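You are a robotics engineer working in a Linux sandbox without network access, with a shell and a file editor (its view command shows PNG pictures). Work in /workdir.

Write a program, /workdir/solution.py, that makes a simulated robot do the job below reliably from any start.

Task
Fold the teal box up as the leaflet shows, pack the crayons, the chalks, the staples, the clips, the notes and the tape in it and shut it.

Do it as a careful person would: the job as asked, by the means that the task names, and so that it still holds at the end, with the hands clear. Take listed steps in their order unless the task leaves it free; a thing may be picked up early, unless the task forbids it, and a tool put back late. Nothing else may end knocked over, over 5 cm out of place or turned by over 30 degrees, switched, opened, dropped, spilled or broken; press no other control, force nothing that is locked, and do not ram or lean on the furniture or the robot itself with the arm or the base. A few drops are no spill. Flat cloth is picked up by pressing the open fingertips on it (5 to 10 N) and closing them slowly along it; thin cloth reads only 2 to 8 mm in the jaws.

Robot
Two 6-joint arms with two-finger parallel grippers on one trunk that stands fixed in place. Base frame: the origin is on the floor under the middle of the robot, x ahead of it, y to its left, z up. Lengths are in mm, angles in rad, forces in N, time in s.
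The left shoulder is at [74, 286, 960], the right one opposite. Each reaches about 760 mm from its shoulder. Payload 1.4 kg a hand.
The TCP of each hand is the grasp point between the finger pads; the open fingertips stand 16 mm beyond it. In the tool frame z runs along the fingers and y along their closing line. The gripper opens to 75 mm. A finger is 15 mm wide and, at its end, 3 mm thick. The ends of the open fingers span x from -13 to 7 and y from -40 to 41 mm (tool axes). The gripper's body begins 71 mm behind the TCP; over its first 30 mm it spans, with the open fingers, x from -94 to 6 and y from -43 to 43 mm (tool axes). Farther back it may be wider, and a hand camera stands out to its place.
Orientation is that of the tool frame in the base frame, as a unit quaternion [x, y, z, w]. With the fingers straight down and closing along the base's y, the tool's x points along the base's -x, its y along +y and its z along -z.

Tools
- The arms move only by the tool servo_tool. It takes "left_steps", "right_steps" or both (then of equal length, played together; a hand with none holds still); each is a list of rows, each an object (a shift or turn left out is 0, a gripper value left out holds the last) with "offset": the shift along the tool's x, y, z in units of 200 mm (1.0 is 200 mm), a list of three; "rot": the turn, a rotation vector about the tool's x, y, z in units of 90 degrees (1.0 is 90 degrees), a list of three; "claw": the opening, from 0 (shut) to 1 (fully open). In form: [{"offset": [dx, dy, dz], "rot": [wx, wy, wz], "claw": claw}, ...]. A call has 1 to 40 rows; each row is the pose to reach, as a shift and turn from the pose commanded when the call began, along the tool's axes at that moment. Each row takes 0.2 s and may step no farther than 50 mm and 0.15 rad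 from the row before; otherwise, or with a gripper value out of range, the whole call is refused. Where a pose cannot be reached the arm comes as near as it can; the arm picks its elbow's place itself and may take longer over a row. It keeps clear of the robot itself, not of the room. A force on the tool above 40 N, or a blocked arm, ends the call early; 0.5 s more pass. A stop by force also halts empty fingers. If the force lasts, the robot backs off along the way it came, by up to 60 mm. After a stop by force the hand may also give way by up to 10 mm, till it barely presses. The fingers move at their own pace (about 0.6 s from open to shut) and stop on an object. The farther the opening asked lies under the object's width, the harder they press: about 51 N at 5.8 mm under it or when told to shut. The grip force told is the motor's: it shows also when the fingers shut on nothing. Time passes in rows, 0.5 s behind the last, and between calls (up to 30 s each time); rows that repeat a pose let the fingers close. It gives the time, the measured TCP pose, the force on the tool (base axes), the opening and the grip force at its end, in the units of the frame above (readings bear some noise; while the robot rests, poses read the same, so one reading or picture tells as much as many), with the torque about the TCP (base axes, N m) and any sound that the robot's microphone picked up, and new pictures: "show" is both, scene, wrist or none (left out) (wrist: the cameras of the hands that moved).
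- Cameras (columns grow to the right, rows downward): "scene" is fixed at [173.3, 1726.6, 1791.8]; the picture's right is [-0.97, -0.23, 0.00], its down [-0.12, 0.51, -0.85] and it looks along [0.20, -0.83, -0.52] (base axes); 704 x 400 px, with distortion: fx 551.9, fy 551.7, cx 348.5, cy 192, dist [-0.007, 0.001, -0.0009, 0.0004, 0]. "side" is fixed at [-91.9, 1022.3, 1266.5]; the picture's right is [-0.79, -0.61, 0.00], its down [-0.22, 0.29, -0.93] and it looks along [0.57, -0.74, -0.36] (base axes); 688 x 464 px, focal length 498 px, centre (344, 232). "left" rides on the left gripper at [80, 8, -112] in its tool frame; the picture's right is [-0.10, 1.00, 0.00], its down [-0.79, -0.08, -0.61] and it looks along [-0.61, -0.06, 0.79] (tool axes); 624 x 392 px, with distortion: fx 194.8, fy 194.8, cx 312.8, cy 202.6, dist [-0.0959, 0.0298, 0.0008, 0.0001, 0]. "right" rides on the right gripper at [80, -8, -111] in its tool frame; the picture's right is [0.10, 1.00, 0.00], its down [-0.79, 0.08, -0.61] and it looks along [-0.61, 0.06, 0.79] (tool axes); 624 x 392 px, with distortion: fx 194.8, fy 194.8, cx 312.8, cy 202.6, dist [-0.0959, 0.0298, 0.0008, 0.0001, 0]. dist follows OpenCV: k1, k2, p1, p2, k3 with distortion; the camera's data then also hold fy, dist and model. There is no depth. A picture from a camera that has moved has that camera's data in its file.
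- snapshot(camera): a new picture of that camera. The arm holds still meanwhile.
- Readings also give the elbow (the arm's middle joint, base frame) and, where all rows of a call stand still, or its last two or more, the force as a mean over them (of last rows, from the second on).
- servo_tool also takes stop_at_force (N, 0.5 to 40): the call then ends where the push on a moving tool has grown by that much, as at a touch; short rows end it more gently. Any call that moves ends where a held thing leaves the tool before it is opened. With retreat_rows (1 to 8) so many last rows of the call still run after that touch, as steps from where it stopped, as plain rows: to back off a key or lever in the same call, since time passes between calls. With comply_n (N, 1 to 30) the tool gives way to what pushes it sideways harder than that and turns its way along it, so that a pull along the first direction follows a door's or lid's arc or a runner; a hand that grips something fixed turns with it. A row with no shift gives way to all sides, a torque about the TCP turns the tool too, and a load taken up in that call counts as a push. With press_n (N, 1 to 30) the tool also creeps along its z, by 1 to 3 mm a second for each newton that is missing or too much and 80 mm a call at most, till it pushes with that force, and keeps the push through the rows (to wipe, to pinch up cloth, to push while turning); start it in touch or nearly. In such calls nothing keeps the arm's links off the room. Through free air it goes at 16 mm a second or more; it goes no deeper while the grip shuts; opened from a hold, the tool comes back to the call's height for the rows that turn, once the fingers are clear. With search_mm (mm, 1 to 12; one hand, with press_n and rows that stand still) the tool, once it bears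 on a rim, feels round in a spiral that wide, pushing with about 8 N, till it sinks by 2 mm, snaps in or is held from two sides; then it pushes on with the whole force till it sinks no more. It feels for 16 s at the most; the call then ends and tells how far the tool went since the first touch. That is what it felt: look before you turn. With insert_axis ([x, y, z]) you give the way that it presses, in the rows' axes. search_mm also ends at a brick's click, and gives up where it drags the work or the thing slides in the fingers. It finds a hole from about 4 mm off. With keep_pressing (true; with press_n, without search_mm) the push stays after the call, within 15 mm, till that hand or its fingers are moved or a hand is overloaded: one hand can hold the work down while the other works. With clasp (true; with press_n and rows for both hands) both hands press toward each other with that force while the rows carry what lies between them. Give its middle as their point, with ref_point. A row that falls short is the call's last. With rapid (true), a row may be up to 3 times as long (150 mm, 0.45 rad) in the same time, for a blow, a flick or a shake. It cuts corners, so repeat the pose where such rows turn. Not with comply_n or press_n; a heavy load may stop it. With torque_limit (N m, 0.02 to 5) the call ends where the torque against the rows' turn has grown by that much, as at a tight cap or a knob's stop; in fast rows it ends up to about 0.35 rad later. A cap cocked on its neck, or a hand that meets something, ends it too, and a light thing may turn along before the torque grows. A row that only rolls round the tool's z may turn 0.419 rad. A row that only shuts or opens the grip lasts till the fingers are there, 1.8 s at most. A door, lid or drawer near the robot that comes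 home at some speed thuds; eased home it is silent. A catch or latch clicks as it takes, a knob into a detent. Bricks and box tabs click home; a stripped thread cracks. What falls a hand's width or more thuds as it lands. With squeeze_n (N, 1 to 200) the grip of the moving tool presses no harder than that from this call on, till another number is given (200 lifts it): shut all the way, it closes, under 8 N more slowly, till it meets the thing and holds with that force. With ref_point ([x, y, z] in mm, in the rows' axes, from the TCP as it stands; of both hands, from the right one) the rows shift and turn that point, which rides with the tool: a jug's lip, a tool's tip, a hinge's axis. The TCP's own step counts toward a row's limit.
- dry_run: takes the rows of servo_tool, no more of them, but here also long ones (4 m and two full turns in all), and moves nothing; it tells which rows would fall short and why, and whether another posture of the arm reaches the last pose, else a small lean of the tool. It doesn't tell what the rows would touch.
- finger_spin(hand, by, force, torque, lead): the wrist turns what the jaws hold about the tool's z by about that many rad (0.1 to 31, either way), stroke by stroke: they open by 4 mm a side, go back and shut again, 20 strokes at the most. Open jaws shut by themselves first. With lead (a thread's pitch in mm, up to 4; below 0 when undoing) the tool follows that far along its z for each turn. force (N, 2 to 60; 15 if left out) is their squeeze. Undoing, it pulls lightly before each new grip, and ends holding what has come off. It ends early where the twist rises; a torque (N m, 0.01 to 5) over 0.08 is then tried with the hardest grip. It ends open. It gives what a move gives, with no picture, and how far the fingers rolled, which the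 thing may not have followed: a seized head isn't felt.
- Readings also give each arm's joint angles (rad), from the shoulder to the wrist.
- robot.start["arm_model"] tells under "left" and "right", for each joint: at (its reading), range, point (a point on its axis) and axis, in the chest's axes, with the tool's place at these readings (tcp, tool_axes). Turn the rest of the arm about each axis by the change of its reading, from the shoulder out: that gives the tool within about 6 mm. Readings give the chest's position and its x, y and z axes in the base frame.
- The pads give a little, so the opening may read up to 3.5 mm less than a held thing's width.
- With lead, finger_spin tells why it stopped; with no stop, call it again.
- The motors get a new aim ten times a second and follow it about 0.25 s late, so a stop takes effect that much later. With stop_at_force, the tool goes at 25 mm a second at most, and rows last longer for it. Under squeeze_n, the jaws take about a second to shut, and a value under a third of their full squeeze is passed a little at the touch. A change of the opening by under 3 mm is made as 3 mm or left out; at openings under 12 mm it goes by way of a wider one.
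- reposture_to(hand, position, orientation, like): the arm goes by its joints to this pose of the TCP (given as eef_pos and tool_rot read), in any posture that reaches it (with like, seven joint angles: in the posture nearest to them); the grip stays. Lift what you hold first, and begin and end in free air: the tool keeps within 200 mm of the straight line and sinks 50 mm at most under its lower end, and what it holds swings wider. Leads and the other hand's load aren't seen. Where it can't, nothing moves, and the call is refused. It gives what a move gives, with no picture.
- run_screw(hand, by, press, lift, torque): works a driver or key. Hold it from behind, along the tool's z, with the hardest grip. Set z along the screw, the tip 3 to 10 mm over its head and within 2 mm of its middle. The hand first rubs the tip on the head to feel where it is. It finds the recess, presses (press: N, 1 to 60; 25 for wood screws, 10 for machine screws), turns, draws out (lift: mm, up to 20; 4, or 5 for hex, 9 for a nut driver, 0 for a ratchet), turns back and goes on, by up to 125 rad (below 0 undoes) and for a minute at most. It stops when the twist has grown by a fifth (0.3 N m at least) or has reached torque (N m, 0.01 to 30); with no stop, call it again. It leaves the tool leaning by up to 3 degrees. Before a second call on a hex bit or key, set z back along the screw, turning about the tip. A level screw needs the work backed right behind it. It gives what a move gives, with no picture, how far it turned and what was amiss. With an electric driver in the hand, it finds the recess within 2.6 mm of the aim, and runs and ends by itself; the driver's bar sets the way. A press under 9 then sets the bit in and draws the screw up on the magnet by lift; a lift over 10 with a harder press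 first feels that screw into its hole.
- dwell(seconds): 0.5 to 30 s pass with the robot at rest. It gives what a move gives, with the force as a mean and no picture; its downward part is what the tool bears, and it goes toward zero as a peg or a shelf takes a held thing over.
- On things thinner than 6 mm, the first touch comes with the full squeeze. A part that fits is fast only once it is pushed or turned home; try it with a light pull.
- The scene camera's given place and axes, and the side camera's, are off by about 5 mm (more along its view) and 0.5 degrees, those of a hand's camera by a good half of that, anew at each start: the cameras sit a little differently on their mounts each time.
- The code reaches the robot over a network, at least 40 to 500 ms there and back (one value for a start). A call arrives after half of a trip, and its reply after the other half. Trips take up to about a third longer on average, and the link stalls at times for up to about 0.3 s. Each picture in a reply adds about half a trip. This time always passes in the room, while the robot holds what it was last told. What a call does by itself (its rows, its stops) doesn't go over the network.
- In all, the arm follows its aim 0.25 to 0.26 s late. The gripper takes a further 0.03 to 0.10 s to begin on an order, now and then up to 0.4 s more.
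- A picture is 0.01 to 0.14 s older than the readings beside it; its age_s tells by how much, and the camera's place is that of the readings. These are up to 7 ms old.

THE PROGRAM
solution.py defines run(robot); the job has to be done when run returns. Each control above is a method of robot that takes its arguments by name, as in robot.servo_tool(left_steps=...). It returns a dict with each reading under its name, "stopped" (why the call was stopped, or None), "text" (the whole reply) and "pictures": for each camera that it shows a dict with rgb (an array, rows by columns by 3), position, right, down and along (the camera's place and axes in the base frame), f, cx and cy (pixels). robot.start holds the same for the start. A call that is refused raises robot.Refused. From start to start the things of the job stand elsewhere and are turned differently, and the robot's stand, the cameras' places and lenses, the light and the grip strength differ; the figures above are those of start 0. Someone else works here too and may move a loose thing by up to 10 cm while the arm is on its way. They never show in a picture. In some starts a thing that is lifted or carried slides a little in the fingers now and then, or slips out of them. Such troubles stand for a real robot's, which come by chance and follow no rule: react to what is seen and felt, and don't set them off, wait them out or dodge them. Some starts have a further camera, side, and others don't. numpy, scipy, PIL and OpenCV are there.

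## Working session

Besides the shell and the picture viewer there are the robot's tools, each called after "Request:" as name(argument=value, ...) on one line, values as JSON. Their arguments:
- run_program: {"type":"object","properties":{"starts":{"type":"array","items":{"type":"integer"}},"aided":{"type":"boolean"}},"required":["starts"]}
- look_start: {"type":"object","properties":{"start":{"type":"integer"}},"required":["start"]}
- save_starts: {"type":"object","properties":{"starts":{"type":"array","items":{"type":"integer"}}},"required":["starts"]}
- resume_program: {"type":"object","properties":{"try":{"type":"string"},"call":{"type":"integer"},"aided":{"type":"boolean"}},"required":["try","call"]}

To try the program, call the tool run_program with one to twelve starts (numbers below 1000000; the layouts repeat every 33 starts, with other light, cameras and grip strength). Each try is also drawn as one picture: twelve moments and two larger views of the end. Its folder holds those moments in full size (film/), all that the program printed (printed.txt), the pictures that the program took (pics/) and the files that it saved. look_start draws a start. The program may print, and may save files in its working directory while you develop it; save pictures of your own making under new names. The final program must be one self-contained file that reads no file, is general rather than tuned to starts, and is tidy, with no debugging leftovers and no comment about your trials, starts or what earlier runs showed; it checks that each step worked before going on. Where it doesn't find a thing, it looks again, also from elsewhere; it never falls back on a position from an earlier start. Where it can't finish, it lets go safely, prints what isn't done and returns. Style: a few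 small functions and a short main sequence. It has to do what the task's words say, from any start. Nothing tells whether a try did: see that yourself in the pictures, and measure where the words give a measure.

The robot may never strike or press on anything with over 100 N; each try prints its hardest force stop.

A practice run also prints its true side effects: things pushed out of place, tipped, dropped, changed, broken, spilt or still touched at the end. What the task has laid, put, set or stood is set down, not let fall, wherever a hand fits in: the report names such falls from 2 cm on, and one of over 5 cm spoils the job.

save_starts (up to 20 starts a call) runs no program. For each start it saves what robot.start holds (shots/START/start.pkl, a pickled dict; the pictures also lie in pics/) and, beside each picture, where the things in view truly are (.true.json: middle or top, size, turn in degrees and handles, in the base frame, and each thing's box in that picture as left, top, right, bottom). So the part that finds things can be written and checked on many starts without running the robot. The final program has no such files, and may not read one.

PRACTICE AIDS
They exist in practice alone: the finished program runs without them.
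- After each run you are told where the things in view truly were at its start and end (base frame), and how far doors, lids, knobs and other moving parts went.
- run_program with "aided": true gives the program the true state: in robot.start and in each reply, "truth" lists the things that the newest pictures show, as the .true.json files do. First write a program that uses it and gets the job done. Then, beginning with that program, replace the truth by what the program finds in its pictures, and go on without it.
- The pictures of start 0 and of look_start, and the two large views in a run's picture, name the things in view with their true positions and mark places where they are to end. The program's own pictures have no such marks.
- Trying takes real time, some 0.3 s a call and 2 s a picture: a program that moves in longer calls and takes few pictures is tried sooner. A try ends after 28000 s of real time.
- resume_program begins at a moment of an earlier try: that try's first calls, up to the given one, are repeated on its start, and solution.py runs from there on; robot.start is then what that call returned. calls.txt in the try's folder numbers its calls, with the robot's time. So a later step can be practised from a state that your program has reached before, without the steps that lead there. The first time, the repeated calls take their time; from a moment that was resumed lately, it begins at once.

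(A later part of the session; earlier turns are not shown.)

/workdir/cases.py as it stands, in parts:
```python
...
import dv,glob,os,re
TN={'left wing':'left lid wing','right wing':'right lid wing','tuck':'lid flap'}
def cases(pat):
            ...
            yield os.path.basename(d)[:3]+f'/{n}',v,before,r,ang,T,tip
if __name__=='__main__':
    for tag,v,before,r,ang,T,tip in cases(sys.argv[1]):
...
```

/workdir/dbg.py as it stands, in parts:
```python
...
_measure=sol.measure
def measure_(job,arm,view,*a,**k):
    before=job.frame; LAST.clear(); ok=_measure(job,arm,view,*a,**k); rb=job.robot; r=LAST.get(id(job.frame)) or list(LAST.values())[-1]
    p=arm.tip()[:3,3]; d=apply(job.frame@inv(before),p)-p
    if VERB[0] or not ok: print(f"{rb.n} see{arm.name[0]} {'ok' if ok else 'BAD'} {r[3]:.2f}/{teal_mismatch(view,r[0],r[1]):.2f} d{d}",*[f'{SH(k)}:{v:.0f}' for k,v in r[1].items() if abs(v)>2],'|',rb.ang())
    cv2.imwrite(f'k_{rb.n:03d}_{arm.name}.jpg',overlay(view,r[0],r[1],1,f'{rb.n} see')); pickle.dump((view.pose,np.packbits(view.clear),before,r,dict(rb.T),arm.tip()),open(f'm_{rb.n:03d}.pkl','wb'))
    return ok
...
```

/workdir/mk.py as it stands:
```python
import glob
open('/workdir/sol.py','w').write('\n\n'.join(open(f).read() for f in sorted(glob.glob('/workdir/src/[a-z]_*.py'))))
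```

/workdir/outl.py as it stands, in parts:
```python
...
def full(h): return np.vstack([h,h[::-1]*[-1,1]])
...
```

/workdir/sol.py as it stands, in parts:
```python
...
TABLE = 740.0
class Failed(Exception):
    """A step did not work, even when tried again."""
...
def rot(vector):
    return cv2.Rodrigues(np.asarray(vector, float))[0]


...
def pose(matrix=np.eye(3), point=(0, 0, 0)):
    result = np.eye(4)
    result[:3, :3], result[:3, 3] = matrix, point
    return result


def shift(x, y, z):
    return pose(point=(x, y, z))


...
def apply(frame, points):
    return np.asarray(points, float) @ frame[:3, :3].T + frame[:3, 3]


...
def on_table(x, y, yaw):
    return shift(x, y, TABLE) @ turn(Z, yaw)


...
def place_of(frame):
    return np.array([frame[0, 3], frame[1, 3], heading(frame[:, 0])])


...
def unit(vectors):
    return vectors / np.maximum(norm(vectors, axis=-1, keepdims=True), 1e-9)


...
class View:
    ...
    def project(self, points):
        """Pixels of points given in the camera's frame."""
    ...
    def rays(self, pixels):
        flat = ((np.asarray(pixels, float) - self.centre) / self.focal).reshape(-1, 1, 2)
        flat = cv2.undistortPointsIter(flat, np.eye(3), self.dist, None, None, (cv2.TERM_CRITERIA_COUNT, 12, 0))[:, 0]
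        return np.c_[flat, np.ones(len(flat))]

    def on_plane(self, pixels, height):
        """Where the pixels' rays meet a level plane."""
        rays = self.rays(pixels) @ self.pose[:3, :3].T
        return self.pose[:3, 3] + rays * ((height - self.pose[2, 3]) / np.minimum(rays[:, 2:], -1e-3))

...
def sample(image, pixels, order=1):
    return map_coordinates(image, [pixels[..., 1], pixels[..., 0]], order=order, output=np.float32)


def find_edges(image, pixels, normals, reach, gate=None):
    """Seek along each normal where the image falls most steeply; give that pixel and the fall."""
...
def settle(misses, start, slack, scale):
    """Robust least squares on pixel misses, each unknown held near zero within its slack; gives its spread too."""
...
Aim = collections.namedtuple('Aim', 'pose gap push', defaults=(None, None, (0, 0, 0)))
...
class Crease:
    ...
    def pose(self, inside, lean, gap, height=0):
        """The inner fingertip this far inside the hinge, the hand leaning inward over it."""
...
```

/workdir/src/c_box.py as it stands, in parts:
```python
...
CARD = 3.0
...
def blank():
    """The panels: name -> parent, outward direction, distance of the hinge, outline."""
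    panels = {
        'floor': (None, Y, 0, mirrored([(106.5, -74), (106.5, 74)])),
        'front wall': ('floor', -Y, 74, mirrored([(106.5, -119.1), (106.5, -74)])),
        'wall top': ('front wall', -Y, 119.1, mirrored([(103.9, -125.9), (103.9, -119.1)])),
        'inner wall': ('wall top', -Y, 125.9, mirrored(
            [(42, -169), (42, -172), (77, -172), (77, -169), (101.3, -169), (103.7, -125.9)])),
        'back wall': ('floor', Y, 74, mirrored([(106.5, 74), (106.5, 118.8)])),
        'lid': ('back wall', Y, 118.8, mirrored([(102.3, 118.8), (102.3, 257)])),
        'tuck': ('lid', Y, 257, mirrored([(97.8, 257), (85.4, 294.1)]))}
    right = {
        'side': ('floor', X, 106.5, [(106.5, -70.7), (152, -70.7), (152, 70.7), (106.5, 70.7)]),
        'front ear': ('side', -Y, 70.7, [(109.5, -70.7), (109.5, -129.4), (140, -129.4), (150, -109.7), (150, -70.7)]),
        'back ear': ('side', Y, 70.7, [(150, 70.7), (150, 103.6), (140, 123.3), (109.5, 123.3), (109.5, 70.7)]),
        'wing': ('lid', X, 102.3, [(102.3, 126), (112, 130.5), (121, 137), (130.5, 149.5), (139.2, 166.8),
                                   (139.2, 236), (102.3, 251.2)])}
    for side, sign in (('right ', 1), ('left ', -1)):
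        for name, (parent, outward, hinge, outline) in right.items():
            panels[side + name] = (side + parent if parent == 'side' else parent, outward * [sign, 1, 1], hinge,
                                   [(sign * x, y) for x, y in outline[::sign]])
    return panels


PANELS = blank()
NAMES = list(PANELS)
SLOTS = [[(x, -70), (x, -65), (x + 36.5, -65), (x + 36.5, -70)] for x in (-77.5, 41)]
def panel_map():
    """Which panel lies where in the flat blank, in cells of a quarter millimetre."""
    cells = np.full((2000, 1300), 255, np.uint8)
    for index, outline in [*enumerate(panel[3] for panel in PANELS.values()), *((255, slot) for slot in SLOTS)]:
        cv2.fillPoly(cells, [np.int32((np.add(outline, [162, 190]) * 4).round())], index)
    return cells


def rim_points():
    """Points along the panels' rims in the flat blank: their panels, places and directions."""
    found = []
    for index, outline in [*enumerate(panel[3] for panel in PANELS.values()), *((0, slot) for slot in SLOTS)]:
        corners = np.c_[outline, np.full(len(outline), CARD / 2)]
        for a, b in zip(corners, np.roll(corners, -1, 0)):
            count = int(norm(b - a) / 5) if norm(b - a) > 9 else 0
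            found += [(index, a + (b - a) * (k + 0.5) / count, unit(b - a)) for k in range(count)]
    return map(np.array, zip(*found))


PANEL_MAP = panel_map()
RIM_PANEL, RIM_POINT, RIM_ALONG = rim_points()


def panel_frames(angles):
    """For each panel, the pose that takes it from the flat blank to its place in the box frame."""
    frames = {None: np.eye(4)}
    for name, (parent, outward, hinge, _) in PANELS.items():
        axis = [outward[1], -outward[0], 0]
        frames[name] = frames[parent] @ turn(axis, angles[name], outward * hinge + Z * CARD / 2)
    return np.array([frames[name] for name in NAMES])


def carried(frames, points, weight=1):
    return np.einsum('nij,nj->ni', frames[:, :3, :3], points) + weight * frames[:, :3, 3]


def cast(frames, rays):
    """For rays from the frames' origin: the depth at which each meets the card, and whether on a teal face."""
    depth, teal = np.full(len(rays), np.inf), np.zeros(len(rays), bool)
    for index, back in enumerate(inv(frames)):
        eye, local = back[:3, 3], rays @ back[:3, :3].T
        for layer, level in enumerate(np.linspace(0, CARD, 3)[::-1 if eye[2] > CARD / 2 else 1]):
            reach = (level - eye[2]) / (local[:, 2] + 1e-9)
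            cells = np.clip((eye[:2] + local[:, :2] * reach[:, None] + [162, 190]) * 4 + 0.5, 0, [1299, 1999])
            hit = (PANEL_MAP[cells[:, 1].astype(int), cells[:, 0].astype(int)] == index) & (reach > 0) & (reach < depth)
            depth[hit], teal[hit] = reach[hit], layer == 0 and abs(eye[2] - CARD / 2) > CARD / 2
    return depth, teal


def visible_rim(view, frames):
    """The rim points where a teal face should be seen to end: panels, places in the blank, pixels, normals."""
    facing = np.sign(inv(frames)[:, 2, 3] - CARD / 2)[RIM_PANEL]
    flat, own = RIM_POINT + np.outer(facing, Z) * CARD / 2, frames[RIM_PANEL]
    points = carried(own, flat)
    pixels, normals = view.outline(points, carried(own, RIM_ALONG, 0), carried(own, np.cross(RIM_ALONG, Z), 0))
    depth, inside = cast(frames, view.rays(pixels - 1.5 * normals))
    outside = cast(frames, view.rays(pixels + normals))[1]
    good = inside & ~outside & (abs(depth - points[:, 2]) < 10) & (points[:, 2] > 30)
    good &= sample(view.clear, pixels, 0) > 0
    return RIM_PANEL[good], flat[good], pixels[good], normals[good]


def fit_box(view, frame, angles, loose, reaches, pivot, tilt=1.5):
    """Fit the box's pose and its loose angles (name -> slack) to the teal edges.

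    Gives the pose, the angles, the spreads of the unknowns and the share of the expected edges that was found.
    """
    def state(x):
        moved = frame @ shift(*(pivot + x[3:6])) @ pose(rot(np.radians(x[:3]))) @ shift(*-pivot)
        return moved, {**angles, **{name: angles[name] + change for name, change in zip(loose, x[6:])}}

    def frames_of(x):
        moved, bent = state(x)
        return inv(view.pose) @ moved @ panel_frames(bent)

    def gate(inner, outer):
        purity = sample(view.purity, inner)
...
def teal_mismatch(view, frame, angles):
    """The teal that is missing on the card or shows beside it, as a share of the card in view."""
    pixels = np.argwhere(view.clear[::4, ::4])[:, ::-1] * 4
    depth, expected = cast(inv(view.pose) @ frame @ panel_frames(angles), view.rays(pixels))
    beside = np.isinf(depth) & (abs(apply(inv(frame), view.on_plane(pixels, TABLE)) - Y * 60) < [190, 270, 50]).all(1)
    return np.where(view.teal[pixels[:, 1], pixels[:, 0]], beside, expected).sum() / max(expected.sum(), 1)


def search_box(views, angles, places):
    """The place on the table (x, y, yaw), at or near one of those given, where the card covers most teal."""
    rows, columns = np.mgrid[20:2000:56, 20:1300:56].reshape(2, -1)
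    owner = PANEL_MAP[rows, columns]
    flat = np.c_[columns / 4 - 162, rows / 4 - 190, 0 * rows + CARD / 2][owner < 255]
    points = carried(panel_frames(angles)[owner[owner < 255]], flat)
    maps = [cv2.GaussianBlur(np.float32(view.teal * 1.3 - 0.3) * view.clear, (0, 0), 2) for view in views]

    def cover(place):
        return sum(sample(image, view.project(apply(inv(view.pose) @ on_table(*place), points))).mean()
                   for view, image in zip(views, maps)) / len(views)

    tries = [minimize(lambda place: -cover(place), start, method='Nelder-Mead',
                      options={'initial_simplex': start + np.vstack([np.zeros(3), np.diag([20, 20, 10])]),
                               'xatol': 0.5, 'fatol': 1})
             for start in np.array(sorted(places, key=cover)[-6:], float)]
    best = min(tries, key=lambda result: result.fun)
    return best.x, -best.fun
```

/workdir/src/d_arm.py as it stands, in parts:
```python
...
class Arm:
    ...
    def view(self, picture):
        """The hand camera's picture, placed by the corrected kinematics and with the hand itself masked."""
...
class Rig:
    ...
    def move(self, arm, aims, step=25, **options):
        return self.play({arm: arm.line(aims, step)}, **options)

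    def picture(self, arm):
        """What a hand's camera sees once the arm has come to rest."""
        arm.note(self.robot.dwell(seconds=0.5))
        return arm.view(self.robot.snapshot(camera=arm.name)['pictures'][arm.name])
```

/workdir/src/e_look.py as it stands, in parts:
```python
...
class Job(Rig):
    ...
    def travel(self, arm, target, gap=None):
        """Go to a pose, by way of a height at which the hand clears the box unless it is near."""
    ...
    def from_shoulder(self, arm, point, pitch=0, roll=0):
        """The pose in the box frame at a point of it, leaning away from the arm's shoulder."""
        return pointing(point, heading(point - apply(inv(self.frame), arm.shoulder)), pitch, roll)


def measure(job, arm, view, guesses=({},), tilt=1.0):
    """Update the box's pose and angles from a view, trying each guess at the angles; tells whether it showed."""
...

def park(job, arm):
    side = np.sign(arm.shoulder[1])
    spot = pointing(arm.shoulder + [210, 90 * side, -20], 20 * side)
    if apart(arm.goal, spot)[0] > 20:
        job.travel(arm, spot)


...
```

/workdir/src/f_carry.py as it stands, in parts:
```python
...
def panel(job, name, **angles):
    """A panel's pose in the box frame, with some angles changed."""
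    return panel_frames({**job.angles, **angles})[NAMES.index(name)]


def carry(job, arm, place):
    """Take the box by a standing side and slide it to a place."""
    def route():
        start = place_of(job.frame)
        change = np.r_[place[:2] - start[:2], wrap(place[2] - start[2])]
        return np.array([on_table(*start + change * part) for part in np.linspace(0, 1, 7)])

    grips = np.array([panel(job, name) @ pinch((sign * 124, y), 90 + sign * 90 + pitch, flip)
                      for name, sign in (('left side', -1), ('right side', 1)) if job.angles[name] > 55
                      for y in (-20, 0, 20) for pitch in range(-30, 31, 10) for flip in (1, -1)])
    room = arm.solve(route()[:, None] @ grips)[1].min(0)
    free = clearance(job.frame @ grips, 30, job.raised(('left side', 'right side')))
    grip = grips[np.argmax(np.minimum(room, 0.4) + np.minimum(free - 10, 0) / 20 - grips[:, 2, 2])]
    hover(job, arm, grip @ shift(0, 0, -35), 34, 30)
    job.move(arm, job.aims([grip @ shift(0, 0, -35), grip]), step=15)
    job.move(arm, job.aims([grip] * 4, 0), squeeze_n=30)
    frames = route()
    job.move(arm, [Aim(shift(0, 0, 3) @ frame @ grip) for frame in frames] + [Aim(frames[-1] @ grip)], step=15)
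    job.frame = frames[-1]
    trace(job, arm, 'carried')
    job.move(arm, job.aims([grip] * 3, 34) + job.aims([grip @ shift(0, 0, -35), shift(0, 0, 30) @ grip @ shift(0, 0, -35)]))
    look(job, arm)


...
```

```bash
cd /workdir; python3 - <<'EOF'
import re
s=open('src/c_box.py').read()
a=s.index('def rim_points'); b=s.index('def panel_frames')
s=s[:a]+'''def rim_points():
    """Points along the panels' rims in the flat blank: their panels, places and directions."""
    found = []
    for index, outline in [*enumerate(panel[3] for panel in PANELS.values()), *((0, slot) for slot in SLOTS)]:
        corners = np.c_[outline, np.full(len(outline), CARD / 2)]
        for a, b in zip(corners, np.roll(corners, -1, 0)):
            count = int(norm(b - a) / 5) if norm(b - a) > 9 else 0
            found += [(index, a + (b - a) * (k + 0.5) / count, unit(b - a)) for k in range(count)]
    return map(np.array, zip(*found))


def owners(points):
    """The panels in which these points of the flat blank lie."""
    cells = np.clip((points[:, :2] + [162, 190]) * 4 + 0.5, 0, [1299, 1999]).astype(int)
    return PANEL_MAP[cells[:, 1], cells[:, 0]]


PANEL_MAP = panel_map()
RIM_PANEL, RIM_POINT, RIM_ALONG = rim_points()
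RIM_CREASE = owners(RIM_POINT + np.cross(RIM_ALONG, Z)) < 255


def borne_by(names):
    """The numbers of these panels and of all that hang on them."""
    found = set(names)
    for name, (parent, *_) in PANELS.items():
        found |= {name} if parent in found else set()
    return [NAMES.index(name) for name in found]


'''+s[b:]
a=s.index('def cast'); b=s.index('def search_box')
s=s[:a]+'''def cast(frames, rays):
    """For rays from the frames' origin: the depth at which each meets the card, and whether on a teal face."""
    depth, teal = np.full(len(rays), np.inf), np.zeros(len(rays), bool)
    for index, back in enumerate(inv(frames)):
        eye, local = back[:3, 3], rays @ back[:3, :3].T
        for layer, level in enumerate(np.linspace(0, CARD, 3)[::-1 if eye[2] > CARD / 2 else 1]):
            reach = (level - eye[2]) / (local[:, 2] + 1e-9)
            hit = (owners(eye + local * reach[:, None]) == index) & (reach > 0) & (reach < depth)
            depth[hit], teal[hit] = reach[hit], layer == 0 and abs(eye[2] - CARD / 2) > CARD / 2
    return depth, teal


def visible_rim(view, frames):
    """The rim points where a teal face should be seen to end: panels, places in the blank, pixels, normals."""
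    facing = np.sign(inv(frames)[:, 2, 3] - CARD / 2)[RIM_PANEL]
    flat, own = RIM_POINT + np.outer(facing, Z) * CARD / 2, frames[RIM_PANEL]
    points = carried(own, flat)
    pixels, normals = view.outline(points, carried(own, RIM_ALONG, 0), carried(own, np.cross(RIM_ALONG, Z), 0))
    depth, inside = cast(frames, view.rays(pixels - 1.5 * normals))
    beyond, outside = cast(frames, view.rays(pixels + normals))
    good = inside & ~outside & (abs(depth - points[:, 2]) < 10) & (points[:, 2] > 30)
    good &= (sample(view.clear, pixels, 0) > 0) & (np.isinf(beyond) | ~RIM_CREASE)
    return RIM_PANEL[good], flat[good], pixels[good], normals[good]


def teal_edges(view, pixels, normals, reach):
    """Seek where the teal ends along each normal; gives that pixel and whether there is such an edge."""
    def gate(inner, outer):
        purity = sample(view.purity, inner)
        return (purity > 0.22) & (sample(view.purity, outer) < 0.7 * purity) & (sample(view.clear, outer, 0) > 0)

    edges, fall = find_edges(view.tint, pixels, normals, reach, gate)
    return edges, fall > 4


def fit_box(view, frame, angles, loose, reaches, pivot, tilt, unknown=()):
    """Fit the box's pose and its loose angles (name -> slack) to the teal edges, but for those of unknown panels.

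    Gives the pose, the angles, the spreads of the unknowns and the share of the expected edges that was found.
    """
    def state(x):
        moved = frame @ shift(*(pivot + x[3:6])) @ pose(rot(np.radians(x[:3]))) @ shift(*-pivot)
        return moved, {**angles, **{name: angles[name] + change for name, change in zip(loose, x[6:])}}

    def frames_of(x):
        moved, bent = state(x)
        return inv(view.pose) @ moved @ panel_frames(bent)

    slack = np.r_[tilt, tilt, 10, 30, 30, 5 * tilt, list(loose.values())]
    x, spread, share = 0 * slack, slack, 0
    for reach in reaches:
        panels, flat, pixels, normals = visible_rim(view, frames_of(x))
        edges, good = teal_edges(view, pixels, normals, reach)
        good &= ~np.isin(panels, borne_by(unknown))
        if good.sum() < 25:
            return frame, angles, slack, 0

        def misses(x):
            return ((view.project(carried(frames_of(x)[panels], flat)) - edges) * normals).sum(1)[good]

        x, spread = settle(misses, x, slack, reach / 4)
        share = (abs(misses(x)) < 1.2).sum() / len(good)
    return *state(x), spread, share


class Coverage:
    """The teal in a view, on a coarse grid round the box."""

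    def __init__(self, view, frame):
        pixels = np.argwhere(view.clear[::4, ::4])[:, ::-1] * 4
        self.rays, self.camera = view.rays(pixels), inv(view.pose) @ frame
        self.teal = view.teal[pixels[:, 1], pixels[:, 0]]
        self.near = (abs(apply(inv(frame), view.on_plane(pixels, TABLE)) - Y * 60) < [190, 270, 50]).all(1)

    def mismatch(self, angles):
        """In how many spots teal is missing on the card or shows beside it, and in how many the card is in view."""
        depth, expected = cast(self.camera @ panel_frames(angles), self.rays)
        return np.where(self.teal, np.isinf(depth) & self.near, expected).sum(), max(expected.sum(), 1)


def scan(view, frame, angles, name, span):
    """The angle of one panel, within a span, that the picture bears out best."""
    coverage = Coverage(view, frame)

    def evidence(angle):
        bent = {**angles, name: angle}
        found = teal_edges(view, *visible_rim(view, coverage.camera @ panel_frames(bent))[2:], 2.5)[1]
        return found.sum() - 0.6 * (~found).sum() - 0.25 * coverage.mismatch(bent)[0]

    return max(np.arange(span[0], span[1] + 1, 4.0), key=evidence)


'''+s[b:]
open('src/c_box.py','w').write(s)
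s=open('src/e_look.py').read()
a=s.index('def measure'); b=s.index('def park')
s=s[:a]+'''def measure(job, arm, view, spans={}, tilt=1.0):
    """Update the box's pose and angles from a view, seeking some anew within their spans; tells whether it showed."""
    pivot, place = job.local(arm)[:3, 3], place_of(job.frame)
    for attempt in range(2):
        angles = {**job.angles, **{name: np.clip(job.angles[name], *span) for name, span in spans.items()}}
        if attempt:
            around = itertools.product(range(-120, 121, 30), range(-120, 121, 30), range(-36, 37, 12))
            place = search_box([view], angles, place + np.array(list(around)))[0]
        frame = fit_box(view, on_table(*place), angles, {}, (24, 16, 8, 4), pivot, tilt, spans)[0]
        for name, span in spans.items():
            angles[name] = scan(view, frame, angles, name, span)
        loose = {name: 4 if name in spans else 2 for name in NAMES if name in spans or 4 < abs(angles[name]) != 90}
        frame, angles, spread, share = fit_box(view, on_table(*place_of(frame)), angles, loose, (8, 6, 4, 2), pivot, tilt)
        wrong, seen = Coverage(view, frame).mismatch(angles)
        if share - 4 * wrong / seen > 0.55 and spread[3:6].max() < 4:
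            job.frame, job.angles = frame, angles
            return True
    return False


def overview(job, arm, spans={}, tilt=1.0):
    """Look at the whole box from above, from one place after another till it shows."""
    for point, pitch, roll in (((0, 0, 170), 15, 0), ((0, 0, 250), 25, 50), ((0, 0, 250), 25, -50)):
        job.travel(arm, job.frame @ job.from_shoulder(arm, np.array(point), pitch, roll))
        if measure(job, arm, job.picture(arm), spans, tilt):
            return
    raise Failed('the box was lost from sight')


def look(job, arm, spans={}):
    """Measure the box from where the hand is, or else from above; tells by how much it was off there."""
    here, before = arm.goal, job.frame
    if not measure(job, arm, job.picture(arm), spans):
        job.move(arm, [Aim(shift(0, 0, 80) @ here)])
        overview(job, arm, spans)
        job.travel(arm, shift(0, 0, 80) @ here)
    return norm(apply(job.frame @ inv(before), here[:3, 3]) - here[:3, 3])


'''+s[b:]
open('src/e_look.py','w').write(s)
s=open('dbg.py').read()
s=s.replace("{teal_mismatch(view,r[0],r[1]):.2f}","{np.divide(*Coverage(view,r[0]).mismatch(r[1])):.2f}")
open('dbg.py','w').write(s)
EOF
python3 mk.py
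cat > bench.py <<'EOF'
from cases import *
from multiprocessing import Pool
class J: pass
def one(c):
    tag,v,before,r,ang,T,tip=c; out=[]
    cand=[k for k in NAMES if abs(ang[k])>5 and k not in('wall top','inner wall')]
    rng=np.random.default_rng(int(tag[4:])); cand=list(rng.permutation(cand)[:2])+[rng.choice(['left wing','front wall','left side','right side','tuck'])]
    for k in cand:
        j=J(); j.frame=before; j.angles=dict(ang); j.angles[k]=0 if abs(ang[k])>30 else 50; j.local=lambda a:inv(before)@tip
        t=time.time(); ok=_m(j,None,v,{k:(-50 if 'ear' in k else 0,112)}); 
        vis=(visible_rim(v,inv(v.pose)@r[0]@panel_frames(ang))[0]==NAMES.index(k)).sum()
        out.append((tag,k,ok,ang[k],j.angles[k],vis,time.time()-t,LAST and list(LAST.values())[-1][3]))
    return out
import dbg; _m=dbg._measure
if __name__=='__main__':
    cs=[c for p in sys.argv[1:] for c in cases(p)]
    with Pool(2) as P: R=sum(P.map(one,cs),[])
    bad=[r for r in R if not r[2] or abs(r[3]-r[4])>6]
    for r in bad: print(r[0],r[1],r[2],f'true {r[3]:.0f} got {r[4]:.0f} vis {r[5]} share {r[7]:.2f}')
    print(len(R),len(bad),'t',np.mean([r[6] for r in R]),'share',np.percentile([r[7] for r in R],[5,25,50]))
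EOF
time python3 bench.py 049 050 055 060 2>&1 | tail -50
```

```text
049/136 right front ear True true -18 got -50 vis 0 share 0.97
049/151 left front ear True true -43 got 2 vis 0 share 0.86
049/151 left back ear True true -43 got -35 vis 9 share 0.93
049/169 left back ear True true -43 got -50 vis 1 share 0.95
050/182 right side True true 94 got 0 vis 0 share 0.96
050/193 right back ear True true -45 got -38 vis 4 share 0.92
050/197 left side True true 88 got 0 vis 0 share 0.97
050/197 left side True true 88 got 0 vis 0 share 0.97
050/245 left wing True true 0 got 65 vis 1 share 0.95
050/281 right back ear True true -45 got 110 vis 0 share 0.94
050/281 left side True true 88 got 75 vis 0 share 0.95
050/281 left side True true 88 got 75 vis 0 share 0.95
050/284 left back ear True true -42 got -34 vis 0 share 0.92
060/313 left front ear True true 90 got -50 vis 0 share 0.94
93 14 t 1.9986919100566576 share [0.86 0.9  0.93]
real	1m38.637s
user	3m5.784s
sys	0m3.019s
```

```bash
cd /workdir; cat plan.py; python3 plan.py; python3 - <<'EOF'
import cv2,numpy as np
ims=[cv2.resize(cv2.imread(f'/workdir/shots/{s}/pics/000_scene.png'),(352,200),interpolation=cv2.INTER_AREA) for s in range(0,40,2)]
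cv2.imwrite('/workdir/v/b.png',np.vstack([np.hstack(ims[i:i+4]) for i in range(0,20,4)]))
EOF
```

```text
from sol import *
import dv
ims=[]
sc=.27
for s in range(33):
    T=dv.truth(s); b=T['teal box']; o=T.get('order board')
    c=dv.loadpic(f'shots/{s}/pics/000_scene.png')
    W=np.linalg.inv(dv.boxT(0,0,-90))
    im=np.ascontiguousarray(dv.rectify(c,W@dv.camT(c),-700,500,100,950,sc,0))
    im=np.clip(im*(110/np.percentile(im,80)),0,255).astype(np.uint8)
    P=lambda p:(int((700-p[1])*sc),int((950-p[0])*sc))
    F=on_table(*b['centre'][:2],b['yaw'])
    for n,p in PANELS.items(): cv2.polylines(im,[np.int32([P(q) for q in apply(F,np.c_[p[3],np.zeros(len(p[3]))])])],True,(0,255,255),1)
    if o:
        G=on_table(*o['centre'][:2],o['yaw']); cv2.polylines(im,[np.int32([P(q) for q in apply(G,[[105,130,0],[-105,130,0],[-105,-130,0],[105,-130,0]])])],True,(255,255,0),1)
    cv2.putText(im,str(s),(3,14),0,.5,(255,255,0),1)
    for y in (300,-300): cv2.circle(im,P((110,y)),4,(255,0,0),-1)
    ims.append(im); print(s,b['centre'][:2],b['yaw'],o and (o['centre'][:2],o['yaw']))
dv.save('v/a.png',dv.tile(ims,6))
0 [463.0, 122.0] -69.0 ([442.0, -224.0], 61.0)
1 [431.0, 255.0] -61.0 None
2 [356.0, 116.0] -103.0 None
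3 [465.0, 228.0] -100.0 None
4 [342.0, 160.0] 15.0 None
5 [465.0, 220.0] -82.0 None
6 [456.0, 164.0] -90.0 ([405.0, -147.0], -75.0)
7 [316.0, 218.0] -113.0 None
8 [283.0, 97.0] -91.0 ([439.0, -211.0], 90.0)
9 [516.0, 316.0] 43.0 None
10 [440.0, 230.0] -111.0 ([435.0, -212.0], 159.0)
11 [421.0, 146.0] -106.0 None
12 [486.0, 277.0] -84.0 None
13 [368.0, 258.0] -109.0 None
14 [318.0, 139.0] 28.0 ([342.0, -231.0], 177.0)
15 [409.0, 184.0] -99.0 None
16 [395.0, 244.0] -108.0 ([395.0, -151.0], 164.0)
17 [360.0, 129.0] -118.0 None
18 [387.0, 235.0] -115.0 None
19 [449.0, 201.0] -109.0 ([367.0, -154.0], -4.0)
20 [439.0, 63.0] -103.0 ([480.0, -283.0], 70.0)
21 [435.0, 138.0] -99.0 None
22 [448.0, 127.0] -117.0 ([485.0, -246.0], 109.0)
23 [334.0, 74.0] -91.0 None
24 [441.0, 152.0] -78.0 None
25 [437.0, 262.0] -108.0 None
26 [360.0, 302.0] -96.0 None
27 [323.0, 250.0] -85.0 ([429.0, -165.0], -62.0)
28 [476.0, 335.0] -9.0 None
29 [499.0, 203.0] 33.0 ([551.0, -265.0], -11.0)
30 [443.0, 255.0] -104.0 None
31 [376.0, -5.0] -69.0 None
32 [366.0, 225.0] -96.0 None
```

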